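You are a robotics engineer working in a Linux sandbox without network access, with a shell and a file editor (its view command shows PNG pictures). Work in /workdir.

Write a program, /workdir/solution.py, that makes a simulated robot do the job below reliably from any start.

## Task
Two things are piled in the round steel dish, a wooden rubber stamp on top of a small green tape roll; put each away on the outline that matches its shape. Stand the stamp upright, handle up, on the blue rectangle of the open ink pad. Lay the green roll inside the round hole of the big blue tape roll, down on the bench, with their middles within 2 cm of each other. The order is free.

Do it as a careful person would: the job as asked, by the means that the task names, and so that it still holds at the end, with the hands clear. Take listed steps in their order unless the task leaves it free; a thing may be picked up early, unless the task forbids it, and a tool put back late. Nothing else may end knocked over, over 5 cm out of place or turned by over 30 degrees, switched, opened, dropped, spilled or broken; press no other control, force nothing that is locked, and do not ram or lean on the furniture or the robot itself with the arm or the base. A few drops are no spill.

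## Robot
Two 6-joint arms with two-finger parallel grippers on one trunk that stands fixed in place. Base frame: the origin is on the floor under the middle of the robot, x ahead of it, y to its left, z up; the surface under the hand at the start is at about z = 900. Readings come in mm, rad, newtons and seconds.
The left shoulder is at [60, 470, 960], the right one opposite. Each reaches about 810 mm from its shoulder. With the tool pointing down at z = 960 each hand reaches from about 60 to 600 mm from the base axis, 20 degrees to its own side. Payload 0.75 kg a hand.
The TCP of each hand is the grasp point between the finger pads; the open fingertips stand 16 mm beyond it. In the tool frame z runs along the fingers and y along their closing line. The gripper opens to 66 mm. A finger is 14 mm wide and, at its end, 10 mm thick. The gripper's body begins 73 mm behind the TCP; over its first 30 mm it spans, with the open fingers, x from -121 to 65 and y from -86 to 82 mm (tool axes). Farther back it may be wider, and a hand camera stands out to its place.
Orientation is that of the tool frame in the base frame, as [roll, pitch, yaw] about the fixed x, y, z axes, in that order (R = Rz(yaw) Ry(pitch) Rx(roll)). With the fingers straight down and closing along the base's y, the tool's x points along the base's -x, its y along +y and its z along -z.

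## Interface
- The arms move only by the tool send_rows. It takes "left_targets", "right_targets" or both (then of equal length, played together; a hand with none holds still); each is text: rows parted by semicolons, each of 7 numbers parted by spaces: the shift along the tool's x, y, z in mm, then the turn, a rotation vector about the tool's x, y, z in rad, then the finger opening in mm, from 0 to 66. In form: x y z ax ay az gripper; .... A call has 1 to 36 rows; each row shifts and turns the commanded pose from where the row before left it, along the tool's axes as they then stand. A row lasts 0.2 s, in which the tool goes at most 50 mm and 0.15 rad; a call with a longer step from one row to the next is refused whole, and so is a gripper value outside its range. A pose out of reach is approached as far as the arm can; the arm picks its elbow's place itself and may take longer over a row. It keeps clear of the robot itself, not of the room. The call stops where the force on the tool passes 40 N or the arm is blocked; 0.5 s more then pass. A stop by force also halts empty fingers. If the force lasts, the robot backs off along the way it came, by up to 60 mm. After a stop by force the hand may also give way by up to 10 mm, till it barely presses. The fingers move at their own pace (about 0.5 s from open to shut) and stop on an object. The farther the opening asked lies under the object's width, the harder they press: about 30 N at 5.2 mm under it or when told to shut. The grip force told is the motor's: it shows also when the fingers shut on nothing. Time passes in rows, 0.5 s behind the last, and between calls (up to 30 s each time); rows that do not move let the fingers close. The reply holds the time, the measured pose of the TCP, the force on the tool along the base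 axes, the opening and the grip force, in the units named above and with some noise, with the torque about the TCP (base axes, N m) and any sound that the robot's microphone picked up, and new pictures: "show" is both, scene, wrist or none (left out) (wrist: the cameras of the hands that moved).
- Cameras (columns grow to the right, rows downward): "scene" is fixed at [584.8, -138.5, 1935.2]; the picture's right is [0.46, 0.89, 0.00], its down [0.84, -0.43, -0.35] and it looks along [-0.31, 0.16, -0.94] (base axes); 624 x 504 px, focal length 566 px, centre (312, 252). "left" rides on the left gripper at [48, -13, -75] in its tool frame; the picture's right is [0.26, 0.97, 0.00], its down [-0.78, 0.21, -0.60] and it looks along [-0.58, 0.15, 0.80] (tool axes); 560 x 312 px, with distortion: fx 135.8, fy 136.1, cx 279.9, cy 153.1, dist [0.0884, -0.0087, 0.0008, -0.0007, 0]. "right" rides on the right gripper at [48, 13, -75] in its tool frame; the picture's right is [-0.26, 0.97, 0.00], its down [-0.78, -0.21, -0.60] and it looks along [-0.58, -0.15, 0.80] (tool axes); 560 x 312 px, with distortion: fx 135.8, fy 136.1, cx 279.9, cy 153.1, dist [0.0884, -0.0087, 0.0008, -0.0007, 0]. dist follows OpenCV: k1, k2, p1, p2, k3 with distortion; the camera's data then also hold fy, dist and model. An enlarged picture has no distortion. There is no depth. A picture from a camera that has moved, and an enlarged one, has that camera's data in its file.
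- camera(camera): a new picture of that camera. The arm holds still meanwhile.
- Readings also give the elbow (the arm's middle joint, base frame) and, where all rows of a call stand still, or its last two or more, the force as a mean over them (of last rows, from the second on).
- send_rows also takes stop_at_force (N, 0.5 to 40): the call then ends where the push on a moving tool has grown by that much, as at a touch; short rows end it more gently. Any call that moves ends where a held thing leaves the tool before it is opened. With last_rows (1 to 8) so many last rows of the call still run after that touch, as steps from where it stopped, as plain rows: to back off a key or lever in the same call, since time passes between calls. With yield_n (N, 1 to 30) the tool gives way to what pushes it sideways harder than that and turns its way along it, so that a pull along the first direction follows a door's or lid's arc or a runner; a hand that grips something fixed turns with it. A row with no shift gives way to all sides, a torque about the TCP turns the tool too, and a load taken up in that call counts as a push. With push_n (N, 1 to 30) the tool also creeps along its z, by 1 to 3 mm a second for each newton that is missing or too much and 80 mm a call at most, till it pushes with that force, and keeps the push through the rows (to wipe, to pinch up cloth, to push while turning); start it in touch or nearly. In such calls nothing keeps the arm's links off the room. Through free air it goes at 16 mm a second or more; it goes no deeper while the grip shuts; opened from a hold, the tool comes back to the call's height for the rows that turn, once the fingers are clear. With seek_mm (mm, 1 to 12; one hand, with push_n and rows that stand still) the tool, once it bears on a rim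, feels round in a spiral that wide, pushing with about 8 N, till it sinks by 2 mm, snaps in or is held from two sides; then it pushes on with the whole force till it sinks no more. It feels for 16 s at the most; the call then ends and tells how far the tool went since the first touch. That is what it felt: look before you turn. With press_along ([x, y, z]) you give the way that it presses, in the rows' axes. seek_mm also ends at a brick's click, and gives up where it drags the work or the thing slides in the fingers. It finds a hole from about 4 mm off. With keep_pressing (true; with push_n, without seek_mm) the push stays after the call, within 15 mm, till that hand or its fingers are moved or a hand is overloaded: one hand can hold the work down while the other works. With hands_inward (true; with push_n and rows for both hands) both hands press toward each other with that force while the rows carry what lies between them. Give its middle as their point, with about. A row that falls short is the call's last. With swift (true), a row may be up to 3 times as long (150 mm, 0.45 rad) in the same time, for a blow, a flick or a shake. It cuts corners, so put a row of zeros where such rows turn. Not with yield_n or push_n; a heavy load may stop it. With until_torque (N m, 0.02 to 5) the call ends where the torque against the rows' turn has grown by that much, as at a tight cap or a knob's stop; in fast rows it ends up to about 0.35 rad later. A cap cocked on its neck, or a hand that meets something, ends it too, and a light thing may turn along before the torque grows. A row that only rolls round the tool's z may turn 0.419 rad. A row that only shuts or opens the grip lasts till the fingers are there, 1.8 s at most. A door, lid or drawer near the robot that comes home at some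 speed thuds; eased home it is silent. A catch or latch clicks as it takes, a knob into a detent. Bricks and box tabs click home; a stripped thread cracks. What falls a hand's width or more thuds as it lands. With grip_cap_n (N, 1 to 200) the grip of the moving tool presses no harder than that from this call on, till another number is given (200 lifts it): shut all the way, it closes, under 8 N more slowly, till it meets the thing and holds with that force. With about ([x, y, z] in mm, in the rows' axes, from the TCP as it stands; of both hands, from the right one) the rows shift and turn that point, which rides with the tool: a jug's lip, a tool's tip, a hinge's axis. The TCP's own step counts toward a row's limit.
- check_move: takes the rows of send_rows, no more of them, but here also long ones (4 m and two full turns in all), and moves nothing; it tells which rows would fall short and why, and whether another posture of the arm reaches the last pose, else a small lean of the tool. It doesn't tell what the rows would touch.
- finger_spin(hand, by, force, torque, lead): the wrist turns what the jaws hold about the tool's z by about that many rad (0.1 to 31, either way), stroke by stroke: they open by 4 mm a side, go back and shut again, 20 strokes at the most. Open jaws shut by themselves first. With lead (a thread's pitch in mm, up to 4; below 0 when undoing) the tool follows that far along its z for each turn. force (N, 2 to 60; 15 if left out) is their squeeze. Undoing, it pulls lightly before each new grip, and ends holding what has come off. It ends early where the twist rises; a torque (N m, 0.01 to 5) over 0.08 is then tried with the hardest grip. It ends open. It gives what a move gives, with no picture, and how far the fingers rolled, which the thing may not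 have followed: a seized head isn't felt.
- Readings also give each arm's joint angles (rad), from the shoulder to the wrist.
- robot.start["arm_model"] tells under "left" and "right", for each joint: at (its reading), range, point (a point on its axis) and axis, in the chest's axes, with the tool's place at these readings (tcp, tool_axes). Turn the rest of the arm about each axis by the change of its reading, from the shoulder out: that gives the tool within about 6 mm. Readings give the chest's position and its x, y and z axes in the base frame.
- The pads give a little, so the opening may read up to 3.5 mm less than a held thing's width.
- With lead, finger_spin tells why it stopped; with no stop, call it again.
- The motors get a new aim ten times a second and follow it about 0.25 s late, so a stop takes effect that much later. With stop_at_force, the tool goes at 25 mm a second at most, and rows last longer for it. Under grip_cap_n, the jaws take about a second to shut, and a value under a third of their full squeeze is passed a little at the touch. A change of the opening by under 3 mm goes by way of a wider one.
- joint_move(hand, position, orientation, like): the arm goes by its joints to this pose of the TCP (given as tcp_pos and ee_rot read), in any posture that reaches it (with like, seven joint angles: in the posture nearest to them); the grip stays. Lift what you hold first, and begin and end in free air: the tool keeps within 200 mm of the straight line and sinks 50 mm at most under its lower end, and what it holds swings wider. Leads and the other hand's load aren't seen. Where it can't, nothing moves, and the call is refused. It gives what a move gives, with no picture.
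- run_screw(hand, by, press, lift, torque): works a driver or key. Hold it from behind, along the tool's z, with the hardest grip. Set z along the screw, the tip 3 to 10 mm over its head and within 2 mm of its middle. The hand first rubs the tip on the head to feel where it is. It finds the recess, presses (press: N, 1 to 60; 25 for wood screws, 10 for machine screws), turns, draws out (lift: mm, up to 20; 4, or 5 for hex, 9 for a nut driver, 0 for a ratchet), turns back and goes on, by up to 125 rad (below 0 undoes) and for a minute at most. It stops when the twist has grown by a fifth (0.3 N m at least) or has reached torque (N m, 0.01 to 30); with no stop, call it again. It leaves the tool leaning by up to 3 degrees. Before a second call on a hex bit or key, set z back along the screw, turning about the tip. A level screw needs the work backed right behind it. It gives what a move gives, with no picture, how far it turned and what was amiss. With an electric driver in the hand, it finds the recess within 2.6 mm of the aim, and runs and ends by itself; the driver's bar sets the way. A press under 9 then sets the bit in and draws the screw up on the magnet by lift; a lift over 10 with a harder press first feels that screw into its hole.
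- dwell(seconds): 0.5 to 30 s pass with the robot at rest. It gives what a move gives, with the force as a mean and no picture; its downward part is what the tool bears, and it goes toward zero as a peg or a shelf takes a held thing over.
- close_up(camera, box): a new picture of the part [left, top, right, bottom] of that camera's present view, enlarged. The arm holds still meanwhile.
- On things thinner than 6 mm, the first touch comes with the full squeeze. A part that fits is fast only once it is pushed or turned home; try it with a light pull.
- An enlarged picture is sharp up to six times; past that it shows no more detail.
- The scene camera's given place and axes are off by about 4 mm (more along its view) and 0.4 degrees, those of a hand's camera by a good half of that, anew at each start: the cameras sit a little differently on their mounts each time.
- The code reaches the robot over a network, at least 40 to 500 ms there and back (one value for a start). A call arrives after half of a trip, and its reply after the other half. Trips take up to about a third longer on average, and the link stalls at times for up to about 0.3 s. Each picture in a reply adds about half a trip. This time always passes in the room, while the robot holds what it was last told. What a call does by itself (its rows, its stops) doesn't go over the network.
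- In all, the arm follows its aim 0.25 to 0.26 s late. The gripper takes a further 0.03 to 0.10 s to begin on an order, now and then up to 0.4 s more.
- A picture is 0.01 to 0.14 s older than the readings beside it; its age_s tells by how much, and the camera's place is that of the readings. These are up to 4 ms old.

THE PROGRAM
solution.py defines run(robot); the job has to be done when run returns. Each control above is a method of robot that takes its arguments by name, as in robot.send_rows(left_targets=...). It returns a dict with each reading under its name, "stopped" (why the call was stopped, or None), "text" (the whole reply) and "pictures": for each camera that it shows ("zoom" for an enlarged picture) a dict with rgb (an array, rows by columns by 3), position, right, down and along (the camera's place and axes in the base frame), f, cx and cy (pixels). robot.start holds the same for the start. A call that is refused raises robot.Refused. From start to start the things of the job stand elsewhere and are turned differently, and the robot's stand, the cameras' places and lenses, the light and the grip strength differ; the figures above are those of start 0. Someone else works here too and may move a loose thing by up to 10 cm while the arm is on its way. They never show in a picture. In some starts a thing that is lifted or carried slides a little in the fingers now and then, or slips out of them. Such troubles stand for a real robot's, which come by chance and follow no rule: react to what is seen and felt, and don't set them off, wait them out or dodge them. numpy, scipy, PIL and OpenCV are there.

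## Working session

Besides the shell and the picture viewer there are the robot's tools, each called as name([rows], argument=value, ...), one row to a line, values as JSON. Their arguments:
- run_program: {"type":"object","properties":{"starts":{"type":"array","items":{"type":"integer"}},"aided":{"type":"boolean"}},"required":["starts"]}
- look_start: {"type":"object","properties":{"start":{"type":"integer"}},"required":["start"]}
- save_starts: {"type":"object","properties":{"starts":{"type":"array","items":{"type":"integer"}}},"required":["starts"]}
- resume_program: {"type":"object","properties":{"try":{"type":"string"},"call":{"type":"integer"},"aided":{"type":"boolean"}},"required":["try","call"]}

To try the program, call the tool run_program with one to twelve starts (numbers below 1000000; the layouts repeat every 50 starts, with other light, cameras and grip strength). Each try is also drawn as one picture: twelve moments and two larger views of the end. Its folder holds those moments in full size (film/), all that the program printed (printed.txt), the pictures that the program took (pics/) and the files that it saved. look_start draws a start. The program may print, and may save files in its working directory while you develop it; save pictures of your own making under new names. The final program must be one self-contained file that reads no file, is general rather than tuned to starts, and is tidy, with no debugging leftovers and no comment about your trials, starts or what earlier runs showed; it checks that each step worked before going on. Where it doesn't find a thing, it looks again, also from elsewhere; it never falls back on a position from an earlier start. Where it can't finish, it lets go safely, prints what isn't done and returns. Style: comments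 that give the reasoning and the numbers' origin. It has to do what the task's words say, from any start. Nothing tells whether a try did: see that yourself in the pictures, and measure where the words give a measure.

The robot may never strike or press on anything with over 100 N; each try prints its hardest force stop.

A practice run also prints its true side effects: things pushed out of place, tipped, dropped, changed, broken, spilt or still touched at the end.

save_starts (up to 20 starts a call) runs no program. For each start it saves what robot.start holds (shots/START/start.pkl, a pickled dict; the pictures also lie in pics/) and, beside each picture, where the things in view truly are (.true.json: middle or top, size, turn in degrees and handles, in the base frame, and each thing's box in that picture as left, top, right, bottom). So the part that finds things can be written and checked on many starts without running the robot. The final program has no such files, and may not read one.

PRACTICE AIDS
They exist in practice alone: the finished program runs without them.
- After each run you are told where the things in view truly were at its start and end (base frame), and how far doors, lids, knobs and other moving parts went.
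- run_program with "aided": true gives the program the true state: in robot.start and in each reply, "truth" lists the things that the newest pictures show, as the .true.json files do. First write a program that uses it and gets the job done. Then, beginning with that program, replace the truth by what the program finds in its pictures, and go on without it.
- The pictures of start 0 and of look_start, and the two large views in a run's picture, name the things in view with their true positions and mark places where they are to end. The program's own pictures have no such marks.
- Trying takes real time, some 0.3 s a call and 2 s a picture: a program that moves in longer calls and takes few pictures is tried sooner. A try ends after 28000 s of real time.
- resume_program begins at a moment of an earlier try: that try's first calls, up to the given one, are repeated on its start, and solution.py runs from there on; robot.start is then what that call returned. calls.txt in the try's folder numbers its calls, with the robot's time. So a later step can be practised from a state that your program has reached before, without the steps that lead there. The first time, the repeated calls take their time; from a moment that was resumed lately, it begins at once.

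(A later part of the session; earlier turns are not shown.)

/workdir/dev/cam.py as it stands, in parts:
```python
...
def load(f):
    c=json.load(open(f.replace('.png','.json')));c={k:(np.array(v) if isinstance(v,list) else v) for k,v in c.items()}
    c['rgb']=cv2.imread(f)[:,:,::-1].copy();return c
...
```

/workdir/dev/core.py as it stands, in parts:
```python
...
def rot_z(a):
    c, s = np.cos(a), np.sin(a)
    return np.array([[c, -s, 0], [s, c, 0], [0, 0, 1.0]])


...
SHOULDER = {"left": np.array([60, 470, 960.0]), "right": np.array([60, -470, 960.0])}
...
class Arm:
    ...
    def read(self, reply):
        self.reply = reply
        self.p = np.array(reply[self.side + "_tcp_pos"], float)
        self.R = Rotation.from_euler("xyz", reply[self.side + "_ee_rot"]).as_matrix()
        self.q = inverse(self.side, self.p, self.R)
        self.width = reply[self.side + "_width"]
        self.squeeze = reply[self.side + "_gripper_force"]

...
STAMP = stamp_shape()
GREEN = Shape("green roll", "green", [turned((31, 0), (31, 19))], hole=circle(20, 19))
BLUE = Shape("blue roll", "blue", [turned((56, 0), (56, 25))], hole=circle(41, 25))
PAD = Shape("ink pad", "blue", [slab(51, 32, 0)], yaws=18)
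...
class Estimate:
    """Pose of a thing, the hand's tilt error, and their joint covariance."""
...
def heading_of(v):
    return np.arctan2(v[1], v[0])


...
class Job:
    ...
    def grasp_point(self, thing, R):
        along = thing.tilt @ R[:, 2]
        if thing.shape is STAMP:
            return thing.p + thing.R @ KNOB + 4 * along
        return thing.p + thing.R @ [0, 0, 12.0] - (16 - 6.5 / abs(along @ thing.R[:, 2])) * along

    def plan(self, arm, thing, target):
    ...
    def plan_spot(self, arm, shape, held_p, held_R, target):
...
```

```bash
cd /workdir; cat dev/p2_vision.py
```

```text
BENCH = 900.0


def circle(radius, z, count=40):
    a = np.arange(count) * 2 * np.pi / count
    return np.c_[radius * np.cos(a), radius * np.sin(a), np.full(count, z)]


def turned(*profile, count=40):
    return np.vstack([circle(radius, z, count) for radius, z in profile])


def slab(half_x, half_y, z, corner=0.0):
    return np.vstack([circle(corner, z, 8 if corner else 1) + [i * (half_x - corner), j * (half_y - corner), 0]
                      for i in (-1, 1) for j in (-1, 1)])


class Shape:
    def __init__(self, name, colour, parts, hole=None, yaws=1):
        self.name, self.colour, self.parts, self.hole, self.yaws = name, colour, parts, hole, yaws


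def stamp_shape(x=(30.8, 15.8, 3.0, 18.0, 2.0, 8.7, 7.3, 36.0, 12.0, 15.0, 15.6, 12.7, 77.5)):
    return Shape("stamp", "wood", [
        np.vstack([slab(x[0] - x[4], x[1] - x[4], x[2]), slab(x[0], x[1], x[2] + x[4], x[4]), slab(x[0], x[1], x[3] - x[4], x[4]), slab(x[0] - x[4], x[1] - x[4], x[3])]),
        turned((x[5], 18), (x[6], x[7]), count=16),
        turned((x[6], x[7]), (x[8], 49), (x[9], 58), (x[10], 65), (x[11], 72.5), (6, x[12]), count=20)], yaws=12)


STAMP = stamp_shape()
GREEN = Shape("green roll", "green", [turned((31, 0), (31, 19))], hole=circle(20, 19))
BLUE = Shape("blue roll", "blue", [turned((56, 0), (56, 25))], hole=circle(41, 25))
PAD = Shape("ink pad", "blue", [slab(51, 32, 0)], yaws=18)


def finger_shape(side, width):
    near = np.array([[5.9, 1, 22.4], [-3.15, 0, 18.8], [16.7, 17, -24], [-6.55, 0, -24]])
    far = np.array([[7.8, 1, 17.0], [-1.3, 0, 14.9], [16.7, 17, -24], [-9.45, 0, -24]])
    sign = 1 if side == "right" else -1
    return Shape("fingers", "dark", [(near + [0, width / 2, 0]) * [1, sign, 1], (far + [0, width / 2, 0]) * [1, -sign, 1]])


def ramp(value, low, high):
    return np.clip((value - low) / (high - low), 0, 1)


class View:
    def __init__(self, picture, arm=None):
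        self.rgb = picture["rgb"].astype(np.float32)
        self.origin = np.array(picture["position"], float)
        self.axes = np.array([picture["right"], picture["down"], picture["along"]], float)
        self.focal = np.array([picture["f"], picture.get("fy", picture["f"])])
        self.centre = np.array([picture["cx"], picture["cy"]]) - 0.5
        self.dist = picture.get("dist", np.zeros(5))
        self.size = np.array(self.rgb.shape[1::-1])
        self.pivot = self.origin
        self.maps = {}
        self.blocked = np.zeros(self.rgb.shape[:2], np.uint8)
        if arm is not None:
            self.origin = self.origin + arm.R @ arm.mount
            self.pivot = arm.p
            for side in (1, -1):
                finger = np.array([[x, side * (arm.width / 2 + y), z]
                                   for xs, thick, z in (((-2, 8), 1.5, 17), ((-9, 17), 17, -24), ((-14, 24), 28, -50))
                                   for x in xs for y in (0, thick)])
                self.block(arm.p + finger @ arm.R.T)

    def block(self, points, tilt=None):
        hull = np.round(cv2.convexHull(self.pixels(points, tilt).astype(np.float32))).astype(np.int32)
        cv2.fillConvexPoly(self.blocked, hull, 1)
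        cv2.polylines(self.blocked, [hull], True, 1, 2)

    def block_thing(self, thing):
        for part in thing.shape.parts:
            self.block(thing.p + part @ thing.R.T, thing.tilt)

    def plane(self, points, tilt=None):
        if tilt is not None:
            points = self.pivot + (points - self.pivot) @ tilt
        d = (points - self.origin) @ self.axes.T
        return d[..., :2] / np.maximum(d[..., 2:], 1.0)

    def pixels(self, points, tilt=None):
        x, y = np.moveaxis(self.plane(points, tilt), -1, 0)
        k1, k2, p1, p2, _ = self.dist
        r = np.minimum(x * x + y * y, 5.0)
        k = 1 + k1 * r + k2 * r * r
        bent = np.stack([x * k + 2 * p1 * x * y + p2 * (r + 2 * x * x), y * k + p1 * (r + 2 * y * y) + 2 * p2 * x * y], -1)
        return np.clip(self.centre + self.focal * bent, -3000, 3000)

    def likeness(self, colour):
        if colour not in self.maps:
            smooth = cv2.GaussianBlur(self.rgb, (0, 0), 0.7)
            level = smooth.max(2)
            pale = (level > 0.7 * np.percentile(level, 90)) & (smooth.min(2) > 0.8 * level) & (level < 250)
            white = np.median(smooth[pale], 0) if pale.sum() > 500 else np.ones(3)
            r, g, b = np.moveaxis(np.log(smooth * white.mean() / white + 8), -1, 0)
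            self.maps = {
                "blue": ramp(b - r, 0.25, 0.5) * ramp(b - g, 0.1, 0.25) * ramp(level / np.percentile(level, 90), 0.25, 0.42),
                "green": ramp(g - np.maximum(r, b), 0.06, 0.2),
                "wood": ramp(r - b, 0.25, 0.5) * ramp(r - g, 0.08, 0.18) * ramp(g - b, 0.03, 0.15),
                "dark": 1 - ramp(level / np.percentile(level, 90), 0.3, 0.55)}
        return self.maps[colour]

    def sees(self, pixels):
        at = np.round(pixels).astype(int)
        inside = ((at >= 1) & (at < self.size - 1)).all(-1)
        at = np.clip(at, 0, self.size - 1)
        return inside & (self.blocked[at[..., 1], at[..., 0]] == 0)


def sample(image, pixels):
    grid = pixels.astype(np.float32).reshape(-1, pixels.shape[-2], 2)
    values = cv2.remap(image.astype(np.float32, copy=False), grid, None, cv2.INTER_LINEAR, borderMode=cv2.BORDER_REPLICATE)
    return values.reshape(pixels.shape[:-1] + image.shape[2:])


def outline(view, shape, p, R, tilt=None, spacing=3.0):
    loops = []
    for part in shape.parts + ([] if shape.hole is None else [shape.hole]):
        flat = view.plane(p + part @ R.T, tilt)
        order = cv2.convexHull(flat.astype(np.float32) * 1000, returnPoints=False)[:, 0]
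        order = np.append(order, order[0])
        loops.append((part[order], flat[order]))
    points, tangents = [], []
    for index, (loop, _) in enumerate(loops):
        edges = np.diff(loop, axis=0)
        lengths = np.linalg.norm(edges, axis=1) + 1e-9
        ends = np.cumsum(lengths)
        along = np.arange(spacing / 2, ends[-1], spacing)
        k = np.searchsorted(ends, along)
        tangent = edges[k] / lengths[k, None]
        point = loop[k + 1] - tangent * (ends[k] - along)[:, None]
        keep = np.ones(len(point), bool)
        if index < len(shape.parts):
            flat = view.plane(p + point @ R.T, tilt)
            for other, (_, hull) in enumerate(loops[:len(shape.parts)]):
                if other != index:
                    side, to = np.diff(hull, axis=0), flat[:, None] - hull[:-1]
                    keep &= (side[:, 0] * to[..., 1] - side[:, 1] * to[..., 0] < 0).any(1)
        else:
            tangent = -tangent
        points.append(point[keep])
        tangents.append(tangent[keep])
    points, tangents = np.vstack(points), np.vstack(tangents)
    at = view.pixels(p + points @ R.T, tilt)
    step = view.pixels(p + (points + 0.1 * tangents) @ R.T, tilt) - at
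    length = np.linalg.norm(step, axis=1) + 1e-9
    return points, at, step[:, ::-1] * [1, -1] / length[:, None], 10 * length


def contrast(view, shape, at, normals, gap):
    inner, outer = at - gap * normals, at + gap * normals
    seen = view.sees(inner) & view.sees(outer)
    likeness = view.likeness(shape.colour)
    gain = (sample(likeness, inner) - sample(likeness, outer)) * seen
    return gain.sum(-1) / np.maximum(seen.sum(-1), 0.45 * seen.shape[-1])


class Estimate:
    """Pose of a thing, the hand's tilt error, and their joint covariance."""

    def __init__(self, shape, p, R, spread, tilt=None):
        self.shape, self.p, self.R = shape, np.array(p, float), R
        self.tilt = np.eye(3) if tilt is None else tilt
        self.cov = np.diag(np.square(spread)) if np.ndim(spread) == 1 else spread
        self.score = 0.0

    def shifted(self, x):
        return self.p + x[:3], turn(x[3:6]) @ self.R, turn(x[6:]) @ self.tilt


def spread(across, height, tip, yaw, hand):
    return np.array([across, across, height, *np.radians([tip, tip, yaw, hand, hand, hand])]) + 1e-6


def find_edges(view, colour, at, normals, reach):
    offsets = np.arange(-reach - 3, reach + 3.01, 0.5)
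    line = at[:, None] + offsets[:, None] * normals[:, None]
    likeness = sample(view.likeness(colour), line)
    drop = ndimage.correlate1d(likeness, np.r_[np.ones(5), 0, -np.ones(5)] / 5, axis=1)
    best = 6 + np.argmax((drop - 0.25 * np.abs(offsets) / reach)[:, 6:-6], axis=1)
    row = np.arange(len(at))[:, None]
    window = best[:, None] + np.arange(-5, 6)
    colours = sample(view.rgb, line)[row, window]
    inside, outside = colours[:, :2].mean(1), colours[:, -2:].mean(1)
    change = inside - outside
    share = np.einsum("nkc,nc->nk", colours - outside[:, None], change) / ((change**2).sum(1)[:, None] + 1)
    found = offsets[best] + 0.5 * (np.clip(share, 0, 1).sum(1) - 5.5)
    seen = view.sees(line[row, window]).all(1)
    return found, ramp(drop[row[:, 0], best], 0.25, 0.6) * seen


def refine(view, prior, start=None):
    shape = prior.shape
    firmness = np.linalg.inv(prior.cov)
    x = np.zeros(9) if start is None else start
    probes = np.diag([0.1] * 3 + [0.001] * 6)
    for reach_mm in (8, 6, 4, 3, 2, 2):
        points, at, normals, scale = outline(view, shape, *prior.shifted(x))
        reach = float(np.clip(np.ceil(reach_mm * np.median(scale)), 2, 24))
        found, weight = find_edges(view, shape.colour, at, normals, reach)
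        slopes = []
        for probe in probes:
            p, R, tilt = prior.shifted(x + probe)
            slopes.append(((view.pixels(p + points @ R.T, tilt) - at) * normals).sum(1) / probe.sum())
        J = np.array(slopes).T
        noise = np.hypot(0.4, 0.4 * np.median(scale))
        weight = weight * np.minimum(scale / np.median(scale), 1) * 25 / len(at) / noise**2
        step = np.zeros(9)
        for _ in range(4):
            w = weight / (1 + ((found - J @ step) / max(noise, reach / 4))**2)**2
            information = J.T @ (w[:, None] * J) + firmness
            step = np.linalg.solve(information, J.T @ (w * found) - firmness @ x)
        x = x + step
    p, R, tilt = prior.shifted(x)
    result = Estimate(shape, p, R, np.linalg.inv(information), tilt)
    _, at, normals, scale = outline(view, shape, p, R, tilt)
    result.score = contrast(view, shape, at, normals, max(1.5, 2 * np.median(scale)))
    result.surprise = np.sqrt(x @ firmness @ x)
    return result


def scan(view, shape, rests, area, tilt=None, count=5):
    (x0, x1), (y0, y1) = area
    cell = 50.0
    shifts = np.stack(np.meshgrid(*[np.arange(-6, 7) * cell / 12] * 2, [0.0]), -1).reshape(-1, 3)
    likeness = view.likeness(shape.colour)
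    middle = np.vstack(shape.parts).mean(0)
    found = []

    def best_near(p, R):
        _, at, normals, scale = outline(view, shape, p, R, tilt, spacing=6.0)
        moved = view.pixels(p + R @ middle + shifts, tilt) - view.pixels(p + R @ middle, tilt)
        scores = contrast(view, shape, at + moved[:, None], normals, max(1.5, 3.5 * np.median(scale)))
        return scores.max(), p + shifts[scores.argmax()], R

    for height, R in rests:
        for x in np.arange(x0, x1 + cell / 2, cell):
            for y in np.arange(y0, y1 + cell / 2, cell):
                p = np.array([x, y, height]) - (R @ middle) * [1, 1, 0]
                near = view.pixels(p + R @ middle + shifts * (1.2 if shape.hole is None else 2.0), tilt)
                if 0.04 < np.mean(sample(likeness, near) * view.sees(near)) < 0.97:
                    found.append(best_near(p, R))
    picked = []
    for _, p, R in sorted(found, key=lambda f: -f[0]):
        if len(picked) < count and all(np.linalg.norm(p - q) > 15 or np.abs(R - S).max() > 0.5 for _, q, S in picked):
            picked.append(best_near(p, R))
    return [(p, R) for score, p, R in picked if score > 0.15]


def upright(shape, height):
    return [(height, rot_z(k * np.pi / shape.yaws)) for k in range(shape.yaws)]
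```

```bash
cd /workdir; cat dev/p3_task.py; cat dev/rec.py dev/hooks.py; cat dev/t_scene.py
```

```text
WORK_AREA = ((200, 650), (-500, 500))
KNOB = np.array([0, 0, 63.0])
DISH_RIM, PAD_TOP, DISH_FLOOR = BENCH + 51, BENCH + 14, BENCH + 7
CARRY = DISH_RIM + 20


class Setback(Exception):
    pass


def heading_of(v):
    return np.arctan2(v[1], v[0])


def wrap(angle):
    return (angle + np.pi) % (2 * np.pi) - np.pi


def around(p, radius):
    return (p[0] - radius, p[0] + radius), (p[1] - radius, p[1] + radius)


def best_fit(view, shape, rests, area, tilt, doubt):
    fits = [refine(view, Estimate(shape, p, R, doubt, tilt)) for p, R in scan(view, shape, rests, area, tilt)]
    return sorted(fits, key=lambda e: -e.score)


class Job:
    def __init__(self, robot):
        self.robot = robot
        self.left, self.right = Arm(robot, "left"), Arm(robot, "right")
        for arm in (self.left, self.right):
            self.calibrate(arm, robot.start["pictures"][arm.side])
        self.pad = self.blue = self.stamp = self.green = None

    def calibrate(self, arm, picture):
        prior = Estimate(finger_shape(arm.side, arm.width), arm.p, arm.R, spread(2.3, 2.3, 0.25, 0.25, 0))
        fingers = refine(View(picture), prior)
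        if fingers.score > 0.5:
            arm.mount, arm.calibrated = arm.R.T @ (arm.p - fingers.p), True

    def wrist_view(self, arm):
        picture = arm.reply.get("pictures", {}).get(arm.side) or self.robot.camera(camera=arm.side)["pictures"][arm.side]
        if not arm.calibrated and arm.width > 60:
            self.calibrate(arm, picture)
        return View(picture, arm)

    def scene_view(self, p=None):
        if p is None:
            return View(self.robot.camera(camera="scene")["pictures"]["scene"])
        whole = View(self.robot.start["pictures"]["scene"])
        half = np.array([1.24, 1]) * 90 * whole.focal[0] / np.linalg.norm(p - whole.origin)
        centre = np.clip(whole.pixels(p), half, whole.size - half)
        box = [int(v) for v in (*(centre - half), *(centre + half))]
        return View(self.robot.close_up(camera="scene", box=box)["pictures"]["zoom"])

    def park(self, arm):
        p = np.array([250, np.sign(SHOULDER[arm.side][1]) * 450, 1150.0])
        if np.linalg.norm(arm.p - p) > 30:
            arm.move(p, attitude(0, 0), step=40, opening=66)

    def locate(self, shape, rests, arm):
        fits = best_fit(self.scene_view(), shape, rests, WORK_AREA, None, spread(10, 2, 1, 20, 0))
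        if fits and fits[0].score > 0.6:
            return fits[0]
        sign = np.sign(SHOULDER[arm.side][1])
        for x, y in ((300, 300), (300, 80), (400, 250), (250, 420)):
            p = np.array([x, sign * y, 1130.0])
            arm.move(p, attitude(heading_of(p - SHOULDER[arm.side]), 0.15), step=40, opening=66, show="both")
            fits = best_fit(self.wrist_view(arm), shape, rests, WORK_AREA, arm.tilt, spread(15, 6, 1, 20, 4))
            fits += best_fit(View(arm.reply["pictures"]["scene"]), shape, rests, WORK_AREA, None, spread(10, 2, 1, 20, 0))
            fits.sort(key=lambda e: -e.score)
            if fits and fits[0].score > 0.6:
                return fits[0]
        raise Setback(f"the {shape.name} was not found")

    def track(self, arm, view, thing, rests, fresh=False):
        loose = spread(15, 6, 1, 20, 4)
        fits = []
        if not fresh:
            cov = thing.cov + np.diag(spread(1.5, 1.5, 0, 0.5, 0.7)**2)
            fits.append(refine(view, Estimate(thing.shape, thing.p, thing.R, cov, thing.tilt)))
        for radius in (25, 150):
            if fits and fits[0].score > (0.7 if radius < 100 else 0.55):
                break
            others = best_fit(view, thing.shape, rests, around(thing.p, radius), arm.tilt, loose)
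            if others and (not fits or others[0].score > fits[0].score + 0.08):
                fits = others
        if not fits or fits[0].score < 0.42:
            raise Setback(f"the {thing.shape.name} is not where it was seen")
        arm.tilt = fits[0].tilt
        return fits[0]

    def go(self, arm, p, R, **options):
        if margin(arm.side, p, R) < -0.07:
            raise Setback("a pose is out of reach")
        if not arm.move(p, R, **options):
            raise Setback("the arm was stopped: " + str(arm.reply["stopped"]))

    def creep(self, arm, p, R, way, start, end):
        lag = None
        for depth in np.linspace(start, end, int(np.ceil((end - start) / 4)) + 1):
            self.go(arm, p + depth * way, R, step=12, learn=False)
            behind = depth - (arm.p - p) @ way
            lag = min(behind, 1.5) if lag is None else min(lag, behind)
            if behind - lag > 3.0:
                break
        return (arm.p - p) @ way

    def grasp_point(self, thing, R):
        along = thing.tilt @ R[:, 2]
        if thing.shape is STAMP:
            return thing.p + thing.R @ KNOB + 4 * along
        return thing.p + thing.R @ [0, 0, 12.0] - (16 - 6.5 / abs(along @ thing.R[:, 2])) * along

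    def plan(self, arm, thing, target):
        best = None
        radial = heading_of(thing.p - SHOULDER[arm.side])
        for lean in np.radians(np.arange(5, 46, 2.5)):
            for aside in np.radians(np.arange(-40, 41, 10)):
                R = attitude(radial + aside, lean)
                p = self.grasp_point(Estimate(thing.shape, thing.p, thing.R, thing.cov), R)
                poses = [p, p - 110 * R[:, 2], p + (CARRY - thing.p[2]) * UP]
                if min(margin(arm.side, q, R) for q in poses) < 0.05:
                    continue
                spot = self.plan_spot(arm, thing.shape, R.T @ (thing.p - p), R.T @ thing.R, target)
                if spot is not None:
                    cost = 4 * lean + 0.5 * abs(aside) + spot[0]
                    if best is None or cost < best[0]:
                        best = cost, R
        if best is None:
            raise Setback(f"the {thing.shape.name} is out of reach")
        return best[1]

    def plan_spot(self, arm, shape, held_p, held_R, target):
        best = None
        yaws = np.arange(0, 2 * np.pi, np.pi if shape is STAMP else np.pi / 12)
        for yaw in yaws + (heading_of(target.R[:, 0]) if shape is STAMP else 0):
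            R = rot_z(yaw) @ held_R.T
            p = target.p - R @ held_p
            if min(margin(arm.side, p + rise * UP, R) for rise in (0, CARRY - target.p[2])) < 0:
                continue
            cost = 0.3 * abs(wrap(heading_of(-R[:, 0]) - 0.5 * heading_of(p - SHOULDER[arm.side])))
            if best is None or cost < best[0]:
                best = cost, yaw
        return best

    def pick(self, arm, thing, rests, target):
        standoffs, R = [110, 50] if thing.shape is STAMP else [130, 70, 38], self.plan(arm, thing, target)
        level = 0
        for look in range(8):
            p = self.grasp_point(thing, R)
            self.go(arm, p - standoffs[level] * (thing.tilt @ R[:, 2] if look else R[:, 2]), R, opening=66, show="wrist")
            thing = self.track(arm, self.wrist_view(arm), thing, rests, fresh=look == 0)
            jump = np.linalg.norm(self.grasp_point(thing, R) - p)
            if jump > 25:
                level, R = 0, self.plan(arm, thing, target)
            elif level < len(standoffs) - 1:
                level += 1
            elif jump < 5:
                break
        else:
            raise Setback(f"the {thing.shape.name} does not keep its place")
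        p, along = self.grasp_point(thing, R), thing.tilt @ R[:, 2]
        if thing.shape is STAMP:
            self.go(arm, p - 15 * along, R, step=12, opening=60)
            if self.creep(arm, p, R, along, -6, 0) < -6:
                raise Setback("the fingers met something above the knob")
            arm.grip(0)
        else:
            arm.grip(0.5)
            self.go(arm, p - 20 * along, R, step=10)
            if self.creep(arm, p, R, along, -12, 0) < -5:
                self.go(arm, p - 40 * along, R, step=10)
                raise Setback("the fingers missed the roll's hole")
            arm.grip(45)
        true = thing.tilt @ arm.R
        held = Estimate(thing.shape, true.T @ (thing.p - arm.p), true.T @ thing.R, thing.cov)
        self.check_hold(arm, held)
        self.go(arm, arm.p + (CARRY - thing.p[2]) * UP, R, step=12, show="wrist")
        self.check_hold(arm, held)
        return self.see_held(arm, self.wrist_view(arm), held)

    def check_hold(self, arm, held):
        low, high = (20, 36) if held.shape is STAMP else (6, 22)
        if not low < arm.width < high:
            raise Setback(f"the {held.shape.name} is not in the fingers")

    def see_held(self, arm, view, held):
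        lever = held.R @ (KNOB if held.shape is STAMP else [0, 0, 12.0])
        carry = np.eye(9)
        carry[:3, 3:6] = np.cross(lever, np.eye(3)).T
        carry[:3, :3] = carry[3:6, 3:6] = arm.R
        carry[:3, 3:6] = arm.R @ carry[:3, 3:6]
        doubt = np.array([3, 1.5, 5, *np.radians([4, 10, 6]), 1e-6, 1e-6, 1e-6])
        seen = refine(view, Estimate(held.shape, arm.p + arm.R @ held.p, arm.R @ held.R, carry @ np.diag(doubt**2) @ carry.T))
        view.block_thing(seen)
        result = Estimate(held.shape, arm.R.T @ (seen.p - arm.p), arm.R.T @ seen.R, seen.cov)
        result.score = seen.score
        return result

    def place(self, arm, held, target, rests):
        def pose():
            spot = self.plan_spot(arm, held.shape, held.p, held.R, target)
            if spot is None:
                raise Setback(f"the {target.shape.name} is out of reach")
            yaws = spot[1] + np.array([0, np.pi])
            if level and held.shape is STAMP:
                yaw = min(yaws, key=lambda y: abs(wrap(y - heading_of(arm.R @ held.R[:, 0]))))
            elif level:
                yaw = heading_of(arm.tilt @ arm.R @ held.R[:, 0])
            else:
                yaw = spot[1]
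            true = rot_z(yaw) @ held.R.T
            return target.p - true @ held.p, arm.tilt.T @ true

        rises, level = [CARRY - BENCH, 25] if held.shape is STAMP else [CARRY - BENCH, 38], 0
        rises[0] = CARRY - target.p[2]
        arm.tilt = np.eye(3)
        for look in range(8):
            p, R = pose()
            back = R[:, 2] * [1, 1, 0] * (0.8 * rises[0] if level == 0 else 0)
            self.go(arm, p + rises[level] * UP - back, R, step=20, show="wrist")
            self.check_hold(arm, held)
            view = self.wrist_view(arm)
            held = self.see_held(arm, view, held)
            before, target = target, self.track(arm, view, target, rests, fresh=look == 0)
            if np.linalg.norm(target.p - before.p) > 25:
                self.go(arm, arm.p + (rises[0] - rises[level]) * UP, R)
                level = 0
            elif level == 0:
                level = 1
            else:
                p, R = pose()
                if np.linalg.norm((p - arm.p)[:2]) < 4 and np.linalg.norm(rotvec(R @ arm.R.T)) < 0.07:
                    break
        else:
            raise Setback(f"the {target.shape.name} does not keep its place")
        reached = self.creep(arm, p, R, -UP, -8 if held.shape is STAMP else -30, 12)
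        self.check_hold(arm, held)
        arm.move(arm.p, arm.R, learn=False)
        arm.grip(56 if held.shape is STAMP else 0.5)
        along = arm.R[:, 2]
        self.go(arm, arm.p - 30 * along, arm.R, step=10)
        self.go(arm, arm.p - 40 * along + 20 * UP, arm.R, opening=66, show="wrist")
        return target

    def move_stamp(self):
        arm = self.right
        self.park(self.left)
        rests = upright(STAMP, DISH_FLOOR + 19)
        stamp = self.locate(STAMP, rests, arm)
        self.pad = self.locate(PAD, upright(PAD, PAD_TOP), arm)
        held = self.pick(arm, stamp, rests, self.pad)
        self.pad = self.place(arm, held, self.pad, upright(PAD, PAD_TOP))

    def move_roll(self):
        arm = self.left
        self.park(self.right)
        rests = upright(GREEN, DISH_FLOOR)
        green = self.locate(GREEN, rests, arm)
        self.blue = self.locate(BLUE, upright(BLUE, BENCH), arm)
        held = self.pick(arm, green, rests, self.blue)
        self.blue = self.place(arm, held, self.blue, upright(BLUE, BENCH))


def run(robot):
    job = Job(robot)
    for step in (job.move_stamp, job.move_roll):
        try:
            step()
        except Setback as setback:
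            print(setback)
            for k in range(2):
                robot.camera(camera="scene")
            return
    job.park(job.left)

import pickle, builtins, traceback
np.set_printoptions(precision=1, suppress=True, linewidth=220)
_F = open('dev.txt', 'w')
def dbg(*a):
    builtins.print(*a, file=_F, flush=True)
class Rec:
    def __init__(s, r):
        s._r = r; s.start = r.start; s.Refused = r.Refused; s.log = [('start', {}, r.start)]
    def __getattr__(s, n):
        def f(**k):
            o = getattr(s._r, n)(**k); s.log.append((n, k, o)); i = len(s.log) - 1
            if n == 'send_rows':
                for h in ('left', 'right'):
                    if h + '_targets' in k:
                        dbg(f'#{i}', h[0], 't', o['clock'], 'rows', k[h + '_targets'].count(';') + 1, 'p', o[h + '_tcp_pos'], 'F', np.int32(o[h + '_ft_force']), 'w', o[h + '_width'], o[h + '_gripper_force'], o['stopped'] or '', *[l for l in o['text'].split('\n') if not any(l.startswith(x) for x in ('clock', 'left_', 'right_', 'chest', 'left joints', 'right joints'))])
            else:
                dbg(f'#{i}', n, k)
            for t in o.get('truth') or []:
                if t['name'] in WATCH and s.seen.get((t['name'], 'top' in t)) != (v := (t.get('centre', t.get('top')), t['yaw'], t.get('tilt'))):
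                    s.seen[t['name'], 'top' in t] = v; dbg('      TRUE', t['name'], *v)
            return o
        return f
    seen = {}
WATCH = ('rubber stamp', 'insulating tape', 'steel sample dish', 'masking tape', 'ink pad')
_run = run
def run(robot):
    r = Rec(robot)
    try: _run(r)
    except BaseException: dbg(traceback.format_exc()); raise
    finally: pickle.dump(r.log, open('log.pkl', 'wb'))

def _d(e): return '%s p %s yaw %.0f tip %.1f E %s s %.2f' % (e.shape.name, e.p, np.degrees(heading_of(e.R[:,0])), np.degrees(np.arccos(np.clip(e.R[2,2],-1,1))), np.degrees(rotvec(e.tilt)), e.score)
def _wrap(cls, n, fmt):
    if not hasattr(cls, n): return
    f = getattr(cls, n)
    def g(*a, **k):
        try: r = f(*a, **k)
        except Setback as e:
            dbg('   !!', n, e); raise
        dbg('   >', n, fmt(r, a)); return r
    setattr(cls, n, g)
_wrap(Job, 'locate', lambda r, a: _d(r))
_wrap(Job, 'track', lambda r, a: _d(r))
_wrap(Job, 'see_held', lambda r, a: 'p %s axis %s s %.2f' % (r.p, np.degrees(r.R[:2, 2]), r.score))
_wrap(Job, 'creep', lambda r, a: '%.1f' % r)
_wrap(Job, 'calibrate', lambda r, a: '%s %s' % (a[1].mount, a[1].calibrated))
_wrap(Job, 'plan', lambda r, a: 'lean %.0f heading %.0f' % (np.degrees(np.arccos(-r[2, 2])), np.degrees(heading_of(-r[:, 0]))))
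import sys,pickle,json,time
exec(open('/workdir/dev/core.py').read())
np.set_printoptions(precision=1,suppress=True,linewidth=200)
def overlay(view,es,s=1):
    im=cv2.resize(view.rgb.astype(np.uint8),None,fx=s,fy=s,interpolation=cv2.INTER_CUBIC)
    for e in es:
        _,at,n,_=outline(view,e.shape,e.p,e.R,e.tilt)
        for a,v in zip(at,view.sees(at)): cv2.circle(im,tuple(np.int32(((a+.5)*s-.5)*16)),12,(255,0,0) if v else (255,255,0),-1,cv2.LINE_AA,4)
    return im
if __name__=='__main__':
  for s in range(40):
    d=pickle.load(open(f'/workdir/shots/{s}/start.pkl','rb'));T=json.load(open(f'/workdir/shots/{s}/pics/000_scene.true.json'))['things']
    v=View(d['pictures']['scene']);o=[];t0=time.time()
    for sh,z,n,k in((STAMP,926,'rubber stamp','centre'),(PAD,914,'ink pad','top'),(BLUE,900,'masking tape','centre')):
        t=[x for x in T if x['name']==n and k in x][0]
        es=sorted([refine(v,Estimate(sh,p,R,spread(10,2,1,20,0))) for p,R in scan(v,sh,upright(sh,z),((200,650),(-500,500)))],key=lambda e:-e.score)
        if not es: o.append('NONE');continue
        e=es[0];dy=(np.degrees(np.arctan2(e.R[1,0],e.R[0,0]))-t['yaw']+90)%180-90
        other=max([f.score for f in es if np.linalg.norm(f.p-e.p)>40]+[0])
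        o.append(f"{e.score:.2f} ({other:.2f}) {e.p[0]-t[k][0]:5.0f} {e.p[1]-t[k][1]:4.0f}"+(f" y{dy:4.0f}" if sh.yaws>1 else ''))
    print(f'{s:2d}',' | '.join(o),'%.1fs'%(time.time()-t0))
```

```bash
cd /workdir; cut -c1-260 runs/008_start20/dev.txt; ls runs/008_start20 runs/008_start20/pics
```

```text
   > calibrate [ 0.4 -1.8 -1.7] True
   > calibrate [2.2 1.8 1.8] True
#1 l t 2.4 rows 7 p [248.3, 447.3, 1152.4] F [ 8 -2  7] w 66.1 0.0 
      TRUE rubber stamp [460.0, 50.0, 965.0] -90.0 0
      TRUE ink pad [431.0, -261.0, 914.0] 70.0 None
      TRUE insulating tape [460.0, 50.0, 916.0] -90.0 0
      TRUE ink pad [397.0, -248.0, 908.0] 70.0 0
      TRUE steel sample dish [460.0, 50.0, 925.0] -90.0 0
      TRUE masking tape [557.0, 398.0, 912.0] -90.0 0
#2 camera {'camera': 'scene'}
   > locate stamp p [462.1  50.1 925.9] yaw 95 tip 0.5 E [ 0. -0. -0.] s 0.92
#3 camera {'camera': 'scene'}
   > locate ink pad p [ 254.3 -305.5  914. ] yaw 90 tip 0.1 E [ 0.  0. -0.] s 0.71
   > plan lean 43 heading 82
#4 r t 13.3 rows 14 p [454.3, -20.4, 1060.1] F [-11 -10  -3] w 66.0 0.0 
   > track stamp p [457.3  54.1 915.6] yaw 88 tip 0.1 E [2.4 0.4 0.3] s 0.71
#5 r t 15.2 rows 3 p [453.7, 24.7, 1011.8] F [ -8 -10   0] w 66.0 0.1 
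   > track stamp p [456.3  56.5 916.9] yaw 88 tip 0.3 E [2.7 0.5 1. ] s 0.72
#6 r t 16.8 rows 3 p [455.7, 48.0, 986.9] F [-16 -16  -1] w 60.0 0.2 
#7 r t 17.7 rows 1 p [456.3, 54.6, 980.4] F [-16 -18  -3] w 60.0 0.0 
#8 r t 18.6 rows 1 p [455.8, 57.1, 977.4] F [-17 -18  -3] w 60.0 0.1 
#9 r t 19.6 rows 1 p [456.8, 59.1, 977.4] F [-3 -4  1] w 60.0 0.1 
   > creep -0.1
#10 r t 21.2 rows 1 p [456.8, 60.5, 977.7] F [2 2 5] w 29.8 32.7 
      TRUE rubber stamp [461.0, 51.0, 965.0] -90.0 1
#11 r t 22.9 rows 5 p [455.3, 60.7, 1029.3] F [-19 -20  -8] w 29.9 32.8 
      TRUE rubber stamp [458.0, 51.0, 1009.0] -88.0 1
   > see_held p [51.6 -2.9 43.7] axis [-41.9   1.4] s 0.71
#12 r t 26.6 rows 14 p [357.0, -108.5, 1031.8] F [12 14  1] w 29.9 33.1 
      TRUE rubber stamp [330.0, -107.0, 1020.0] -167.0 52
      TRUE insulating tape [459.0, 47.0, 916.0] -90.0 0
      TRUE steel sample dish [460.0, 48.0, 925.0] -90.0 0
#13 r t 28.9 rows 15 p [346.5, -180.4, 1027.5] F [-10 -12  -3] w 0.0 23.8 stopped in row 8 (right hand): the held thing left the tool; the commanded pose is now the measured one stopped in row 8 (right hand): the held thing left the tool; the commanded pose is
      TRUE rubber stamp [172.0, -231.0, 216.0] -132.0 68
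#14 camera {'camera': 'scene'}
#15 camera {'camera': 'scene'}
runs/008_start20:
calls.txt
dev.txt
film
film.png
log.pkl
pics
printed.txt
solution.py

runs/008_start20/pics:
000_left.json
000_left.png
000_right.json
000_right.png
000_scene.json
000_scene.png
002_scene.json
002_scene.png
003_scene.json
003_scene.png
004_right.json
004_right.png
006_right.json
006_right.png
013_right.json
013_right.png
016_right.json
016_right.png
017_scene.json
017_scene.png
018_scene.json
018_scene.png
```

View /workdir/runs/008_start20/film.png

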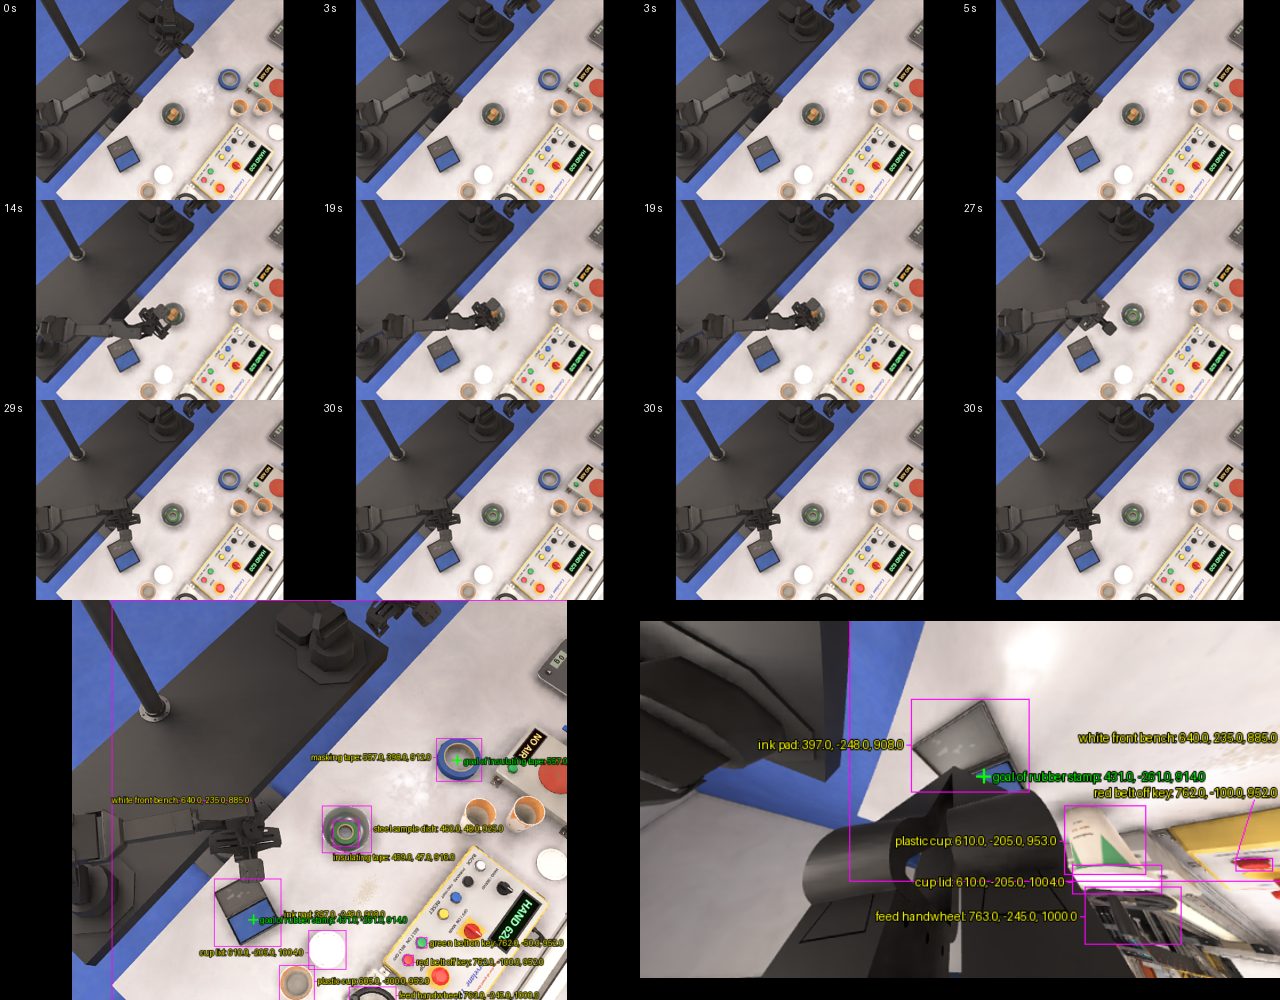

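```bash
cd /workdir; cut -c1-150 runs/008_start12/dev.txt | grep -v "^#.*camera" | head -90
```

```text
   > calibrate [-2.6  1.   1.8] True
   > calibrate [ 1.4 -2.  -1.5] True
#1 l t 3.0 rows 10 p [246.3, 452.5, 1150.9] F [ 9 -2  7] w 65.9 0.1 
      TRUE rubber stamp [465.0, -50.0, 965.0] -90.0 0
      TRUE ink pad [507.0, -294.0, 914.0] 172.0 None
      TRUE insulating tape [465.0, -50.0, 916.0] -90.0 0
      TRUE steel sample dish [465.0, -50.0, 925.0] -90.0 0
      TRUE ink pad [502.0, -330.0, 908.0] 172.0 0
      TRUE masking tape [469.0, 238.0, 912.0] -90.0 0
   > locate stamp p [471.8 -57.4 925.9] yaw 93 tip 0.2 E [-0.  0. -0.] s 0.74
   > locate ink pad p [ 516.1 -302.4  913.6] yaw 172 tip 1.1 E [-0.  0. -0.] s 0.90
   > plan lean 18 heading 45
#4 r t 13.3 rows 8 p [449.7, -80.0, 1083.8] F [-17 -17 -11] w 66.2 0.0 
   > track stamp p [465.8 -46.9 922.2] yaw 89 tip 0.2 E [-1.1  1.4  0. ] s 0.68
#5 r t 15.2 rows 2 p [456.9, -54.5, 1025.3] F [5 5 8] w 66.2 0.1 
   > track stamp p [466.1 -46.8 921.8] yaw 89 tip 0.2 E [-0.8  1.6 -0.3] s 0.67
#6 r t 17.1 rows 3 p [463.2, -48.2, 992.2] F [5 6 6] w 60.2 0.1 
#7 r t 18.0 rows 1 p [466.8, -48.2, 986.9] F [4 5 6] w 60.2 0.1 
#8 r t 18.8 rows 1 p [467.3, -47.8, 984.8] F [2 1 5] w 60.2 0.0 
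#9 r t 19.7 rows 1 p [467.4, -46.6, 981.6] F [5 4 8] w 60.2 0.1 
   > creep -0.6
#10 r t 20.7 rows 1 p [467.4, -46.0, 981.4] F [6 5 9] w 29.9 19.8 
      TRUE rubber stamp [466.0, -51.0, 965.0] -90.0 0
#11 r t 22.4 rows 5 p [467.0, -46.3, 1031.3] F [-20 -22 -11] w 29.9 20.4 
      TRUE rubber stamp [466.0, -51.0, 1015.0] -90.0 0
   > see_held p [19.1 -1.8 53.9] axis [-16.2   1.3] s 0.58
#12 r t 26.2 rows 15 p [509.6, -294.8, 1028.6] F [18  9  2] w 29.9 20.0 
      TRUE rubber stamp [507.0, -294.0, 1012.0] 169.0 2
   > see_held p [18.9 -2.3 54.4] axis [-16.8   1.5] s 0.59
   > track ink pad p [ 506.7 -297.4  908.9] yaw 174 tip 0.1 E [-0.1  1.  -0.2] s 0.98
#13 r t 27.8 rows 2 p [510.5, -298.2, 992.1] F [19 10  3] w 29.9 19.6 
      TRUE rubber stamp [509.0, -297.0, 975.0] 172.0 1
   > see_held p [19.1 -2.4 54.3] axis [-16.8   1.5] s 0.59
   > track ink pad p [ 506.2 -295.1  909.1] yaw 175 tip 0.2 E [ 0.5  1.5 -0.1] s 0.99
#14 r t 29.1 rows 2 p [508.5, -295.4, 974.5] F [3 2 5] w 29.9 20.0 
      TRUE rubber stamp [507.0, -295.0, 957.0] 173.0 1
#15 r t 29.9 rows 1 p [509.1, -295.1, 970.4] F [3 2 7] w 29.9 20.0 
      TRUE rubber stamp [507.0, -295.0, 953.0] 173.0 1
#16 r t 30.8 rows 1 p [510.4, -295.1, 969.6] F [10  6 14] w 29.9 20.1 
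      TRUE rubber stamp [508.0, -295.0, 953.0] 173.0 0
   > creep -2.9
#17 r t 31.6 rows 1 p [510.5, -295.0, 969.7] F [-1  0  7] w 29.9 19.8 
#18 r t 32.6 rows 1 p [510.9, -294.4, 969.3] F [2 2 5] w 55.8 0.2 
#19 r t 33.9 rows 3 p [503.3, -287.3, 999.6] F [-1 -1 -8] w 55.8 0.1 
#20 r t 34.9 rows 2 p [493.4, -278.8, 1059.0] F [-1 -1 -8] w 65.9 0.1 
#21 r t 37.2 rows 8 p [247.2, -451.5, 1152.5] F [7 1 7] w 65.9 0.0 
   > locate green roll p [471.3 -57.5 907.2] yaw -2 tip 0.2 E [ 0.  0. -0.] s 0.91
   > locate blue roll p [475.4 229.9 900.7] yaw 2 tip 0.0 E [-0.  0. -0.] s 0.98
   > plan lean 35 heading -52
#24 l t 43.2 rows 17 p [417.8, -0.5, 1025.4] F [-10  13  -4] w 65.9 0.0 
   > track green roll p [457.8 -56.1 911.5] yaw -1 tip 0.2 E [ 2.7  2.1 -0. ] s 0.64
#25 l t 44.5 rows 2 p [432.0, -24.9, 987.6] F [-10  15  -2] w 65.9 0.0 
   > track green roll p [462.1 -53.2 911.4] yaw 3 tip 0.3 E [3.3 1.7 2.3] s 0.67
#26 l t 45.9 rows 2 p [446.7, -36.6, 962.4] F [-5  6  1] w 65.9 0.1 
   > track green roll p [463.7 -53.6 913.5] yaw 2 tip 0.6 E [3.2 1.4 2.5] s 0.68
#27 l t 47.3 rows 1 p [448.1, -37.3, 963.0] F [-8 11 -1] w 0.2 15.9 
#28 l t 48.4 rows 2 p [453.6, -42.4, 949.2] F [-13  17  -1] w 0.2 16.4 
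#29 l t 49.2 rows 1 p [456.3, -45.5, 941.9] F [-10  13   0] w 0.2 16.0 
#30 l t 50.1 rows 1 p [457.7, -47.1, 938.6] F [-14  16   0] w 0.2 16.0 
#31 l t 51.0 rows 1 p [459.2, -47.5, 934.8] F [-13  17  -1] w 0.2 15.6 
#32 l t 51.8 rows 1 p [460.7, -49.3, 933.4] F [-14  19   0] w 0.2 15.9 
      TRUE insulating tape [466.0, -51.0, 916.0] -90.0 0
      TRUE steel sample dish [466.0, -51.0, 925.0] -90.0 0
   > creep -0.9
#33 l t 57.5 rows 1 p [461.4, -50.0, 933.4] F [-9 13  1] w 13.4 0.2 
      TRUE insulating tape [466.0, -50.0, 917.0] -86.0 0
      TRUE steel sample dish [464.0, -50.0, 925.0] -84.0 0
#34 l t 59.1 rows 5 p [460.7, -50.1, 984.8] F [ 0  0 -7] w 13.5 0.0 
      TRUE insulating tape [466.0, -50.0, 968.0] -86.0 0
   > see_held p [ 7.   0.5 19.4] axis [-30.8  -0.4] s 0.75
#35 l t 62.9 rows 15 p [442.0, 242.5, 994.6] F [11 -9  0] w 13.7 0.1 
      TRUE insulating tape [448.0, 244.0, 979.0] -55.0 1
   > see_held p [ 6.5  0.3 21.6] axis [-29.2   0.3] s 0.74
   > track blue roll p [466.  237.1 904.2] yaw -3 tip 0.1 E [2.4 1.6 0.2] s 0.90
#36 l t 64.3 rows 2 p [460.6, 238.5, 963.7] F [-9  4  0] w 13.7 0.1 
      TRUE insulating tape [466.0, 239.0, 949.0] -55.0 1
   > see_held p [ 7.7 -0.  20. ] axis [-30.9   1.5] s 0.70
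   > track blue roll p [468.4 235.8 903.3] yaw -4 tip 0.4 E [ 2.4  1.3 -0.4] s 0.85
#37 l t 65.3 rows 1 p [462.6, 236.1, 953.8] F [0 0 5] w 13.7 0.1 
      TRUE insulating tape [468.0, 236.0, 939.0] -56.0 1
#38 l t 66.2 rows 1 p [463.4, 236.5, 949.5] F [1 0 6] w 13.7 0.0 
      TRUE insulating tape [469.0, 237.0, 935.0] -55.0 2
#39 l t 67.0 rows 1 p [462.7, 236.4, 945.8] F [0 0 6] w 13.7 0.1 
      TRUE insulating tape [469.0, 236.0, 931.0] -56.0 2
#40 l t 67.8 rows 1 p [464.5, 236.6, 943.0] F [ 0 -1  6] w 13.7 0.0 
      TRUE insulating tape [470.0, 236.0, 928.0] -55.0 2
#41 l t 68.7 rows 1 p [463.7, 237.4, 937.6] F [0 0 5] w 13.7 0.1 
      TRUE insulating tape [469.0, 237.0, 923.0] -55.0 2
#42 l t 69.5 rows 1 p [463.8, 236.9, 934.3] F [0 0 5] w 13.7 0.1 
      TRUE insulating tape [469.0, 237.0, 920.0] -55.0 2
```

```bash
cd /workdir; cat > dev/t_plan.py <<'E'
import json
exec(open('/workdir/dev/core.py').read())
class A: pass
j=Job.__new__(Job)
for s in range(40):
    T=json.load(open(f'/workdir/shots/{s}/pics/000_scene.true.json'))['things']
    g=lambda n,k:[x for x in T if x['name']==n and k in x][0]
    st,pad,bl=g('rubber stamp','centre'),g('ink pad','top'),g('masking tape','centre')
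    o=[]
    for side,sh,z,tsh,t,k,tz in(('right',STAMP,926,PAD,pad,'top',914),('left',GREEN,907,BLUE,bl,'centre',900)):
        a=A();a.side=side
        th=Estimate(sh,[*st['centre'][:2],z],rot_z(np.radians(st['yaw'])),np.ones(9));tg=Estimate(tsh,[*t[k][:2],tz],rot_z(np.radians(t['yaw'])),np.ones(9))
        try:
            R=j.plan(a,th,tg);p=j.grasp_point(th,R)
            c,y=j.plan_spot(a,sh,R.T@(th.p-p),R.T@th.R,tg);R2=rot_z(y)@(R.T@th.R).T
            o.append('lean %2.0f head %4.0f -> %4.0f (radial %4.0f)'%(np.degrees(np.arccos(-R[2,2])),np.degrees(heading_of(-R[:,0])),np.degrees(heading_of(-R2[:,0])),np.degrees(heading_of(tg.p-SHOULDER[side]))))
        except Setback as e:o.append(str(e))
    print(s,np.int32(st['centre'][:2]),np.int32(pad['top'][:2]),np.int32(bl['centre'][:2]),' | '.join(o))
E
python3 dev/t_plan.py
```

```text
0 [289   0] [ 415 -309] [358 317] lean  8 head   64 ->   82 (radial   24) | lean  5 head  -64 ->  -19 (radial  -27)
1 [413  50] [ 382 -113] [337 361] lean 30 head   56 ->  -44 (radial   48) | lean  5 head  -50 ->   -5 (radial  -21)
2 [396   0] [ 437 -361] [413 356] lean 18 head   54 ->  -62 (radial   16) | lean 10 head  -54 ->   -9 (radial  -18)
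3 [410 -36] [ 399 -351] [338 313] lean 15 head   51 ->  -56 (radial   19) | lean 20 head  -55 ->  -10 (radial  -29)
4 [360 -43] [ 372 -232] [367 224] lean  8 head   55 ->   -9 (radial   37) | lean 15 head  -60 ->  -15 (radial  -39)
5 [360 -57] [ 276 -357] [427 250] lean  5 head   54 ->  -43 (radial   28) | lean 18 head  -60 ->  -15 (radial  -31)
6 [421   0] [ 324 -178] [344 218] lean 20 head   52 ->   47 (radial   48) | lean 15 head  -52 ->  -22 (radial  -42)
7 [307 -50] [ 287 -330] [322 143] lean  5 head   60 ->   32 (radial   32) | lean 10 head  -65 ->  -20 (radial  -51)
8 [329 -50] [ 268 -358] [340 160] lean  5 head   57 ->  101 (radial   28) | lean 13 head  -63 ->  -18 (radial  -48)
9 [410 -55] [ 500 -224] [428 266] lean 13 head   50 ->   31 (radial   29) | lean 25 head  -56 ->  -11 (radial  -29)
10 [289  50] [ 352 -217] [382 275] lean 15 head   66 ->   79 (radial   41) | lean  5 head  -61 ->  -16 (radial  -31)
11 [338  50] [ 358 -210] [325 301] lean 20 head   62 ->  -45 (radial   41) | lean  5 head  -56 ->  -11 (radial  -33)
12 [465 -50] [ 507 -294] [469 238] lean 18 head   46 ->  -52 (radial   21) | lean 33 head  -52 ->  -22 (radial  -30)
13 [360  29] [ 290 -195] [440 288] lean 18 head   59 ->  -45 (radial   50) | lean  5 head  -56 ->  -11 (radial  -26)
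14 [417  50] [ 393 -127] [281 261] lean 30 head   56 ->  -38 (radial   46) | lean  8 head  -50 ->  -20 (radial  -43)
15 [412  50] [ 385 -162] [504 373] lean 30 head   56 ->  -51 (radial   43) | lean  5 head  -50 ->   -5 (radial  -12)
16 [360 -46] [ 260 -343] [349 306] lean  8 head   55 ->   46 (radial   32) | lean 15 head  -60 ->  -15 (radial  -30)
17 [463 -50] [ 334 -298] [364 277] lean 18 head   46 ->  -24 (radial   32) | lean 30 head  -52 ->  -22 (radial  -32)
18 [311   0] [ 358 -208] [282 334] lean 10 head   62 ->  -59 (radial   41) | lean  5 head  -62 ->  -17 (radial  -31)
19 [360  35] [ 402 -294] [319 411] lean 18 head   59 ->  -51 (radial   27) | lean  5 head  -55 ->  -10 (radial  -13)
20 [460  50] [ 431 -261] [557 398] lean 38 head   52 ->   32 (radial   29) | lean 13 head  -46 ->   -1 (radial   -8)
21 [410 -51] [ 468 -253] [388 270] lean 13 head   50 ->    8 (radial   28) | lean 23 head  -56 ->  -11 (radial  -31)
22 [317   0] [ 407 -246] [337 275] lean 10 head   61 ->  -34 (radial   33) | lean  5 head  -61 ->  -16 (radial  -35)
23 [419  50] [ 408 -236] [520 310] lean 30 head   55 ->   94 (radial   34) | lean  8 head  -49 ->   -4 (radial  -19)
24 [360  34] [ 381 -277] [430 346] lean 18 head   59 ->   93 (radial   31) | lean  5 head  -55 ->  -10 (radial  -19)
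25 [410  21] [ 476 -243] [504 254] lean 23 head   55 ->   44 (radial   29) | lean 10 head  -52 ->   -7 (radial  -26)
26 [367   0] [ 447 -167] [321 314] lean 15 head   57 ->  -59 (radial   38) | lean  8 head  -57 ->  -12 (radial  -31)
27 [411  50] [ 279 -245] [507 323] lean 30 head   56 ->   42 (radial   46) | lean  5 head  -50 ->   -5 (radial  -18)
28 [360  41] [ 378 -227] [422 374] lean 20 head   60 ->  -38 (radial   37) | lean  5 head  -55 ->  -10 (radial  -15)
29 [410   0] [ 466 -301] [388 214] lean 18 head   53 ->   21 (radial   23) | lean 13 head  -53 ->  -23 (radial  -38)
30 [360 -35] [ 391 -234] [332 274] lean 10 head   55 ->  -16 (radial   35) | lean 13 head  -59 ->  -14 (radial  -36)
31 [437 -50] [ 413 -394] [539 222] lean 15 head   48 ->    9 (radial   12) | lean 28 head  -54 ->   -9 (radial  -27)
32 [ 325 -100] [ 427 -394] [307 191] lean  5 head   54 ->  -20 (radial   12) | lean 23 head  -65 ->  -20 (radial  -48)
33 [393   0] [ 337 -179] [440 194] lean 18 head   55 ->   52 (radial   46) | lean 10 head  -55 ->  -25 (radial  -36)
34 [360  30] [ 408 -360] [382 233] lean 18 head   59 ->  -28 (radial   18) | lean  5 head  -56 ->  -11 (radial  -36)
35 [388 -50] [ 390 -282] [274 222] lean 10 head   52 ->   63 (radial   30) | lean 20 head  -58 ->  -28 (radial  -49)
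36 [362   0] [ 357 -354] [388 246] lean 15 head   57 ->  -21 (radial   21) | lean  8 head  -57 ->  -12 (radial  -34)
37 [335   0] [ 272 -159] [389 261] lean 13 head   60 ->   -2 (radial   56) | lean  5 head  -60 ->  -15 (radial  -32)
38 [399 -50] [ 379 -262] [424 183] lean 10 head   51 ->  -50 (radial   33) | lean 23 head  -57 ->  -12 (radial  -38)
39 [426   0] [ 460 -232] [385 238] lean 20 head   52 ->   -7 (radial   31) | lean 15 head  -52 ->  -22 (radial  -36)
```

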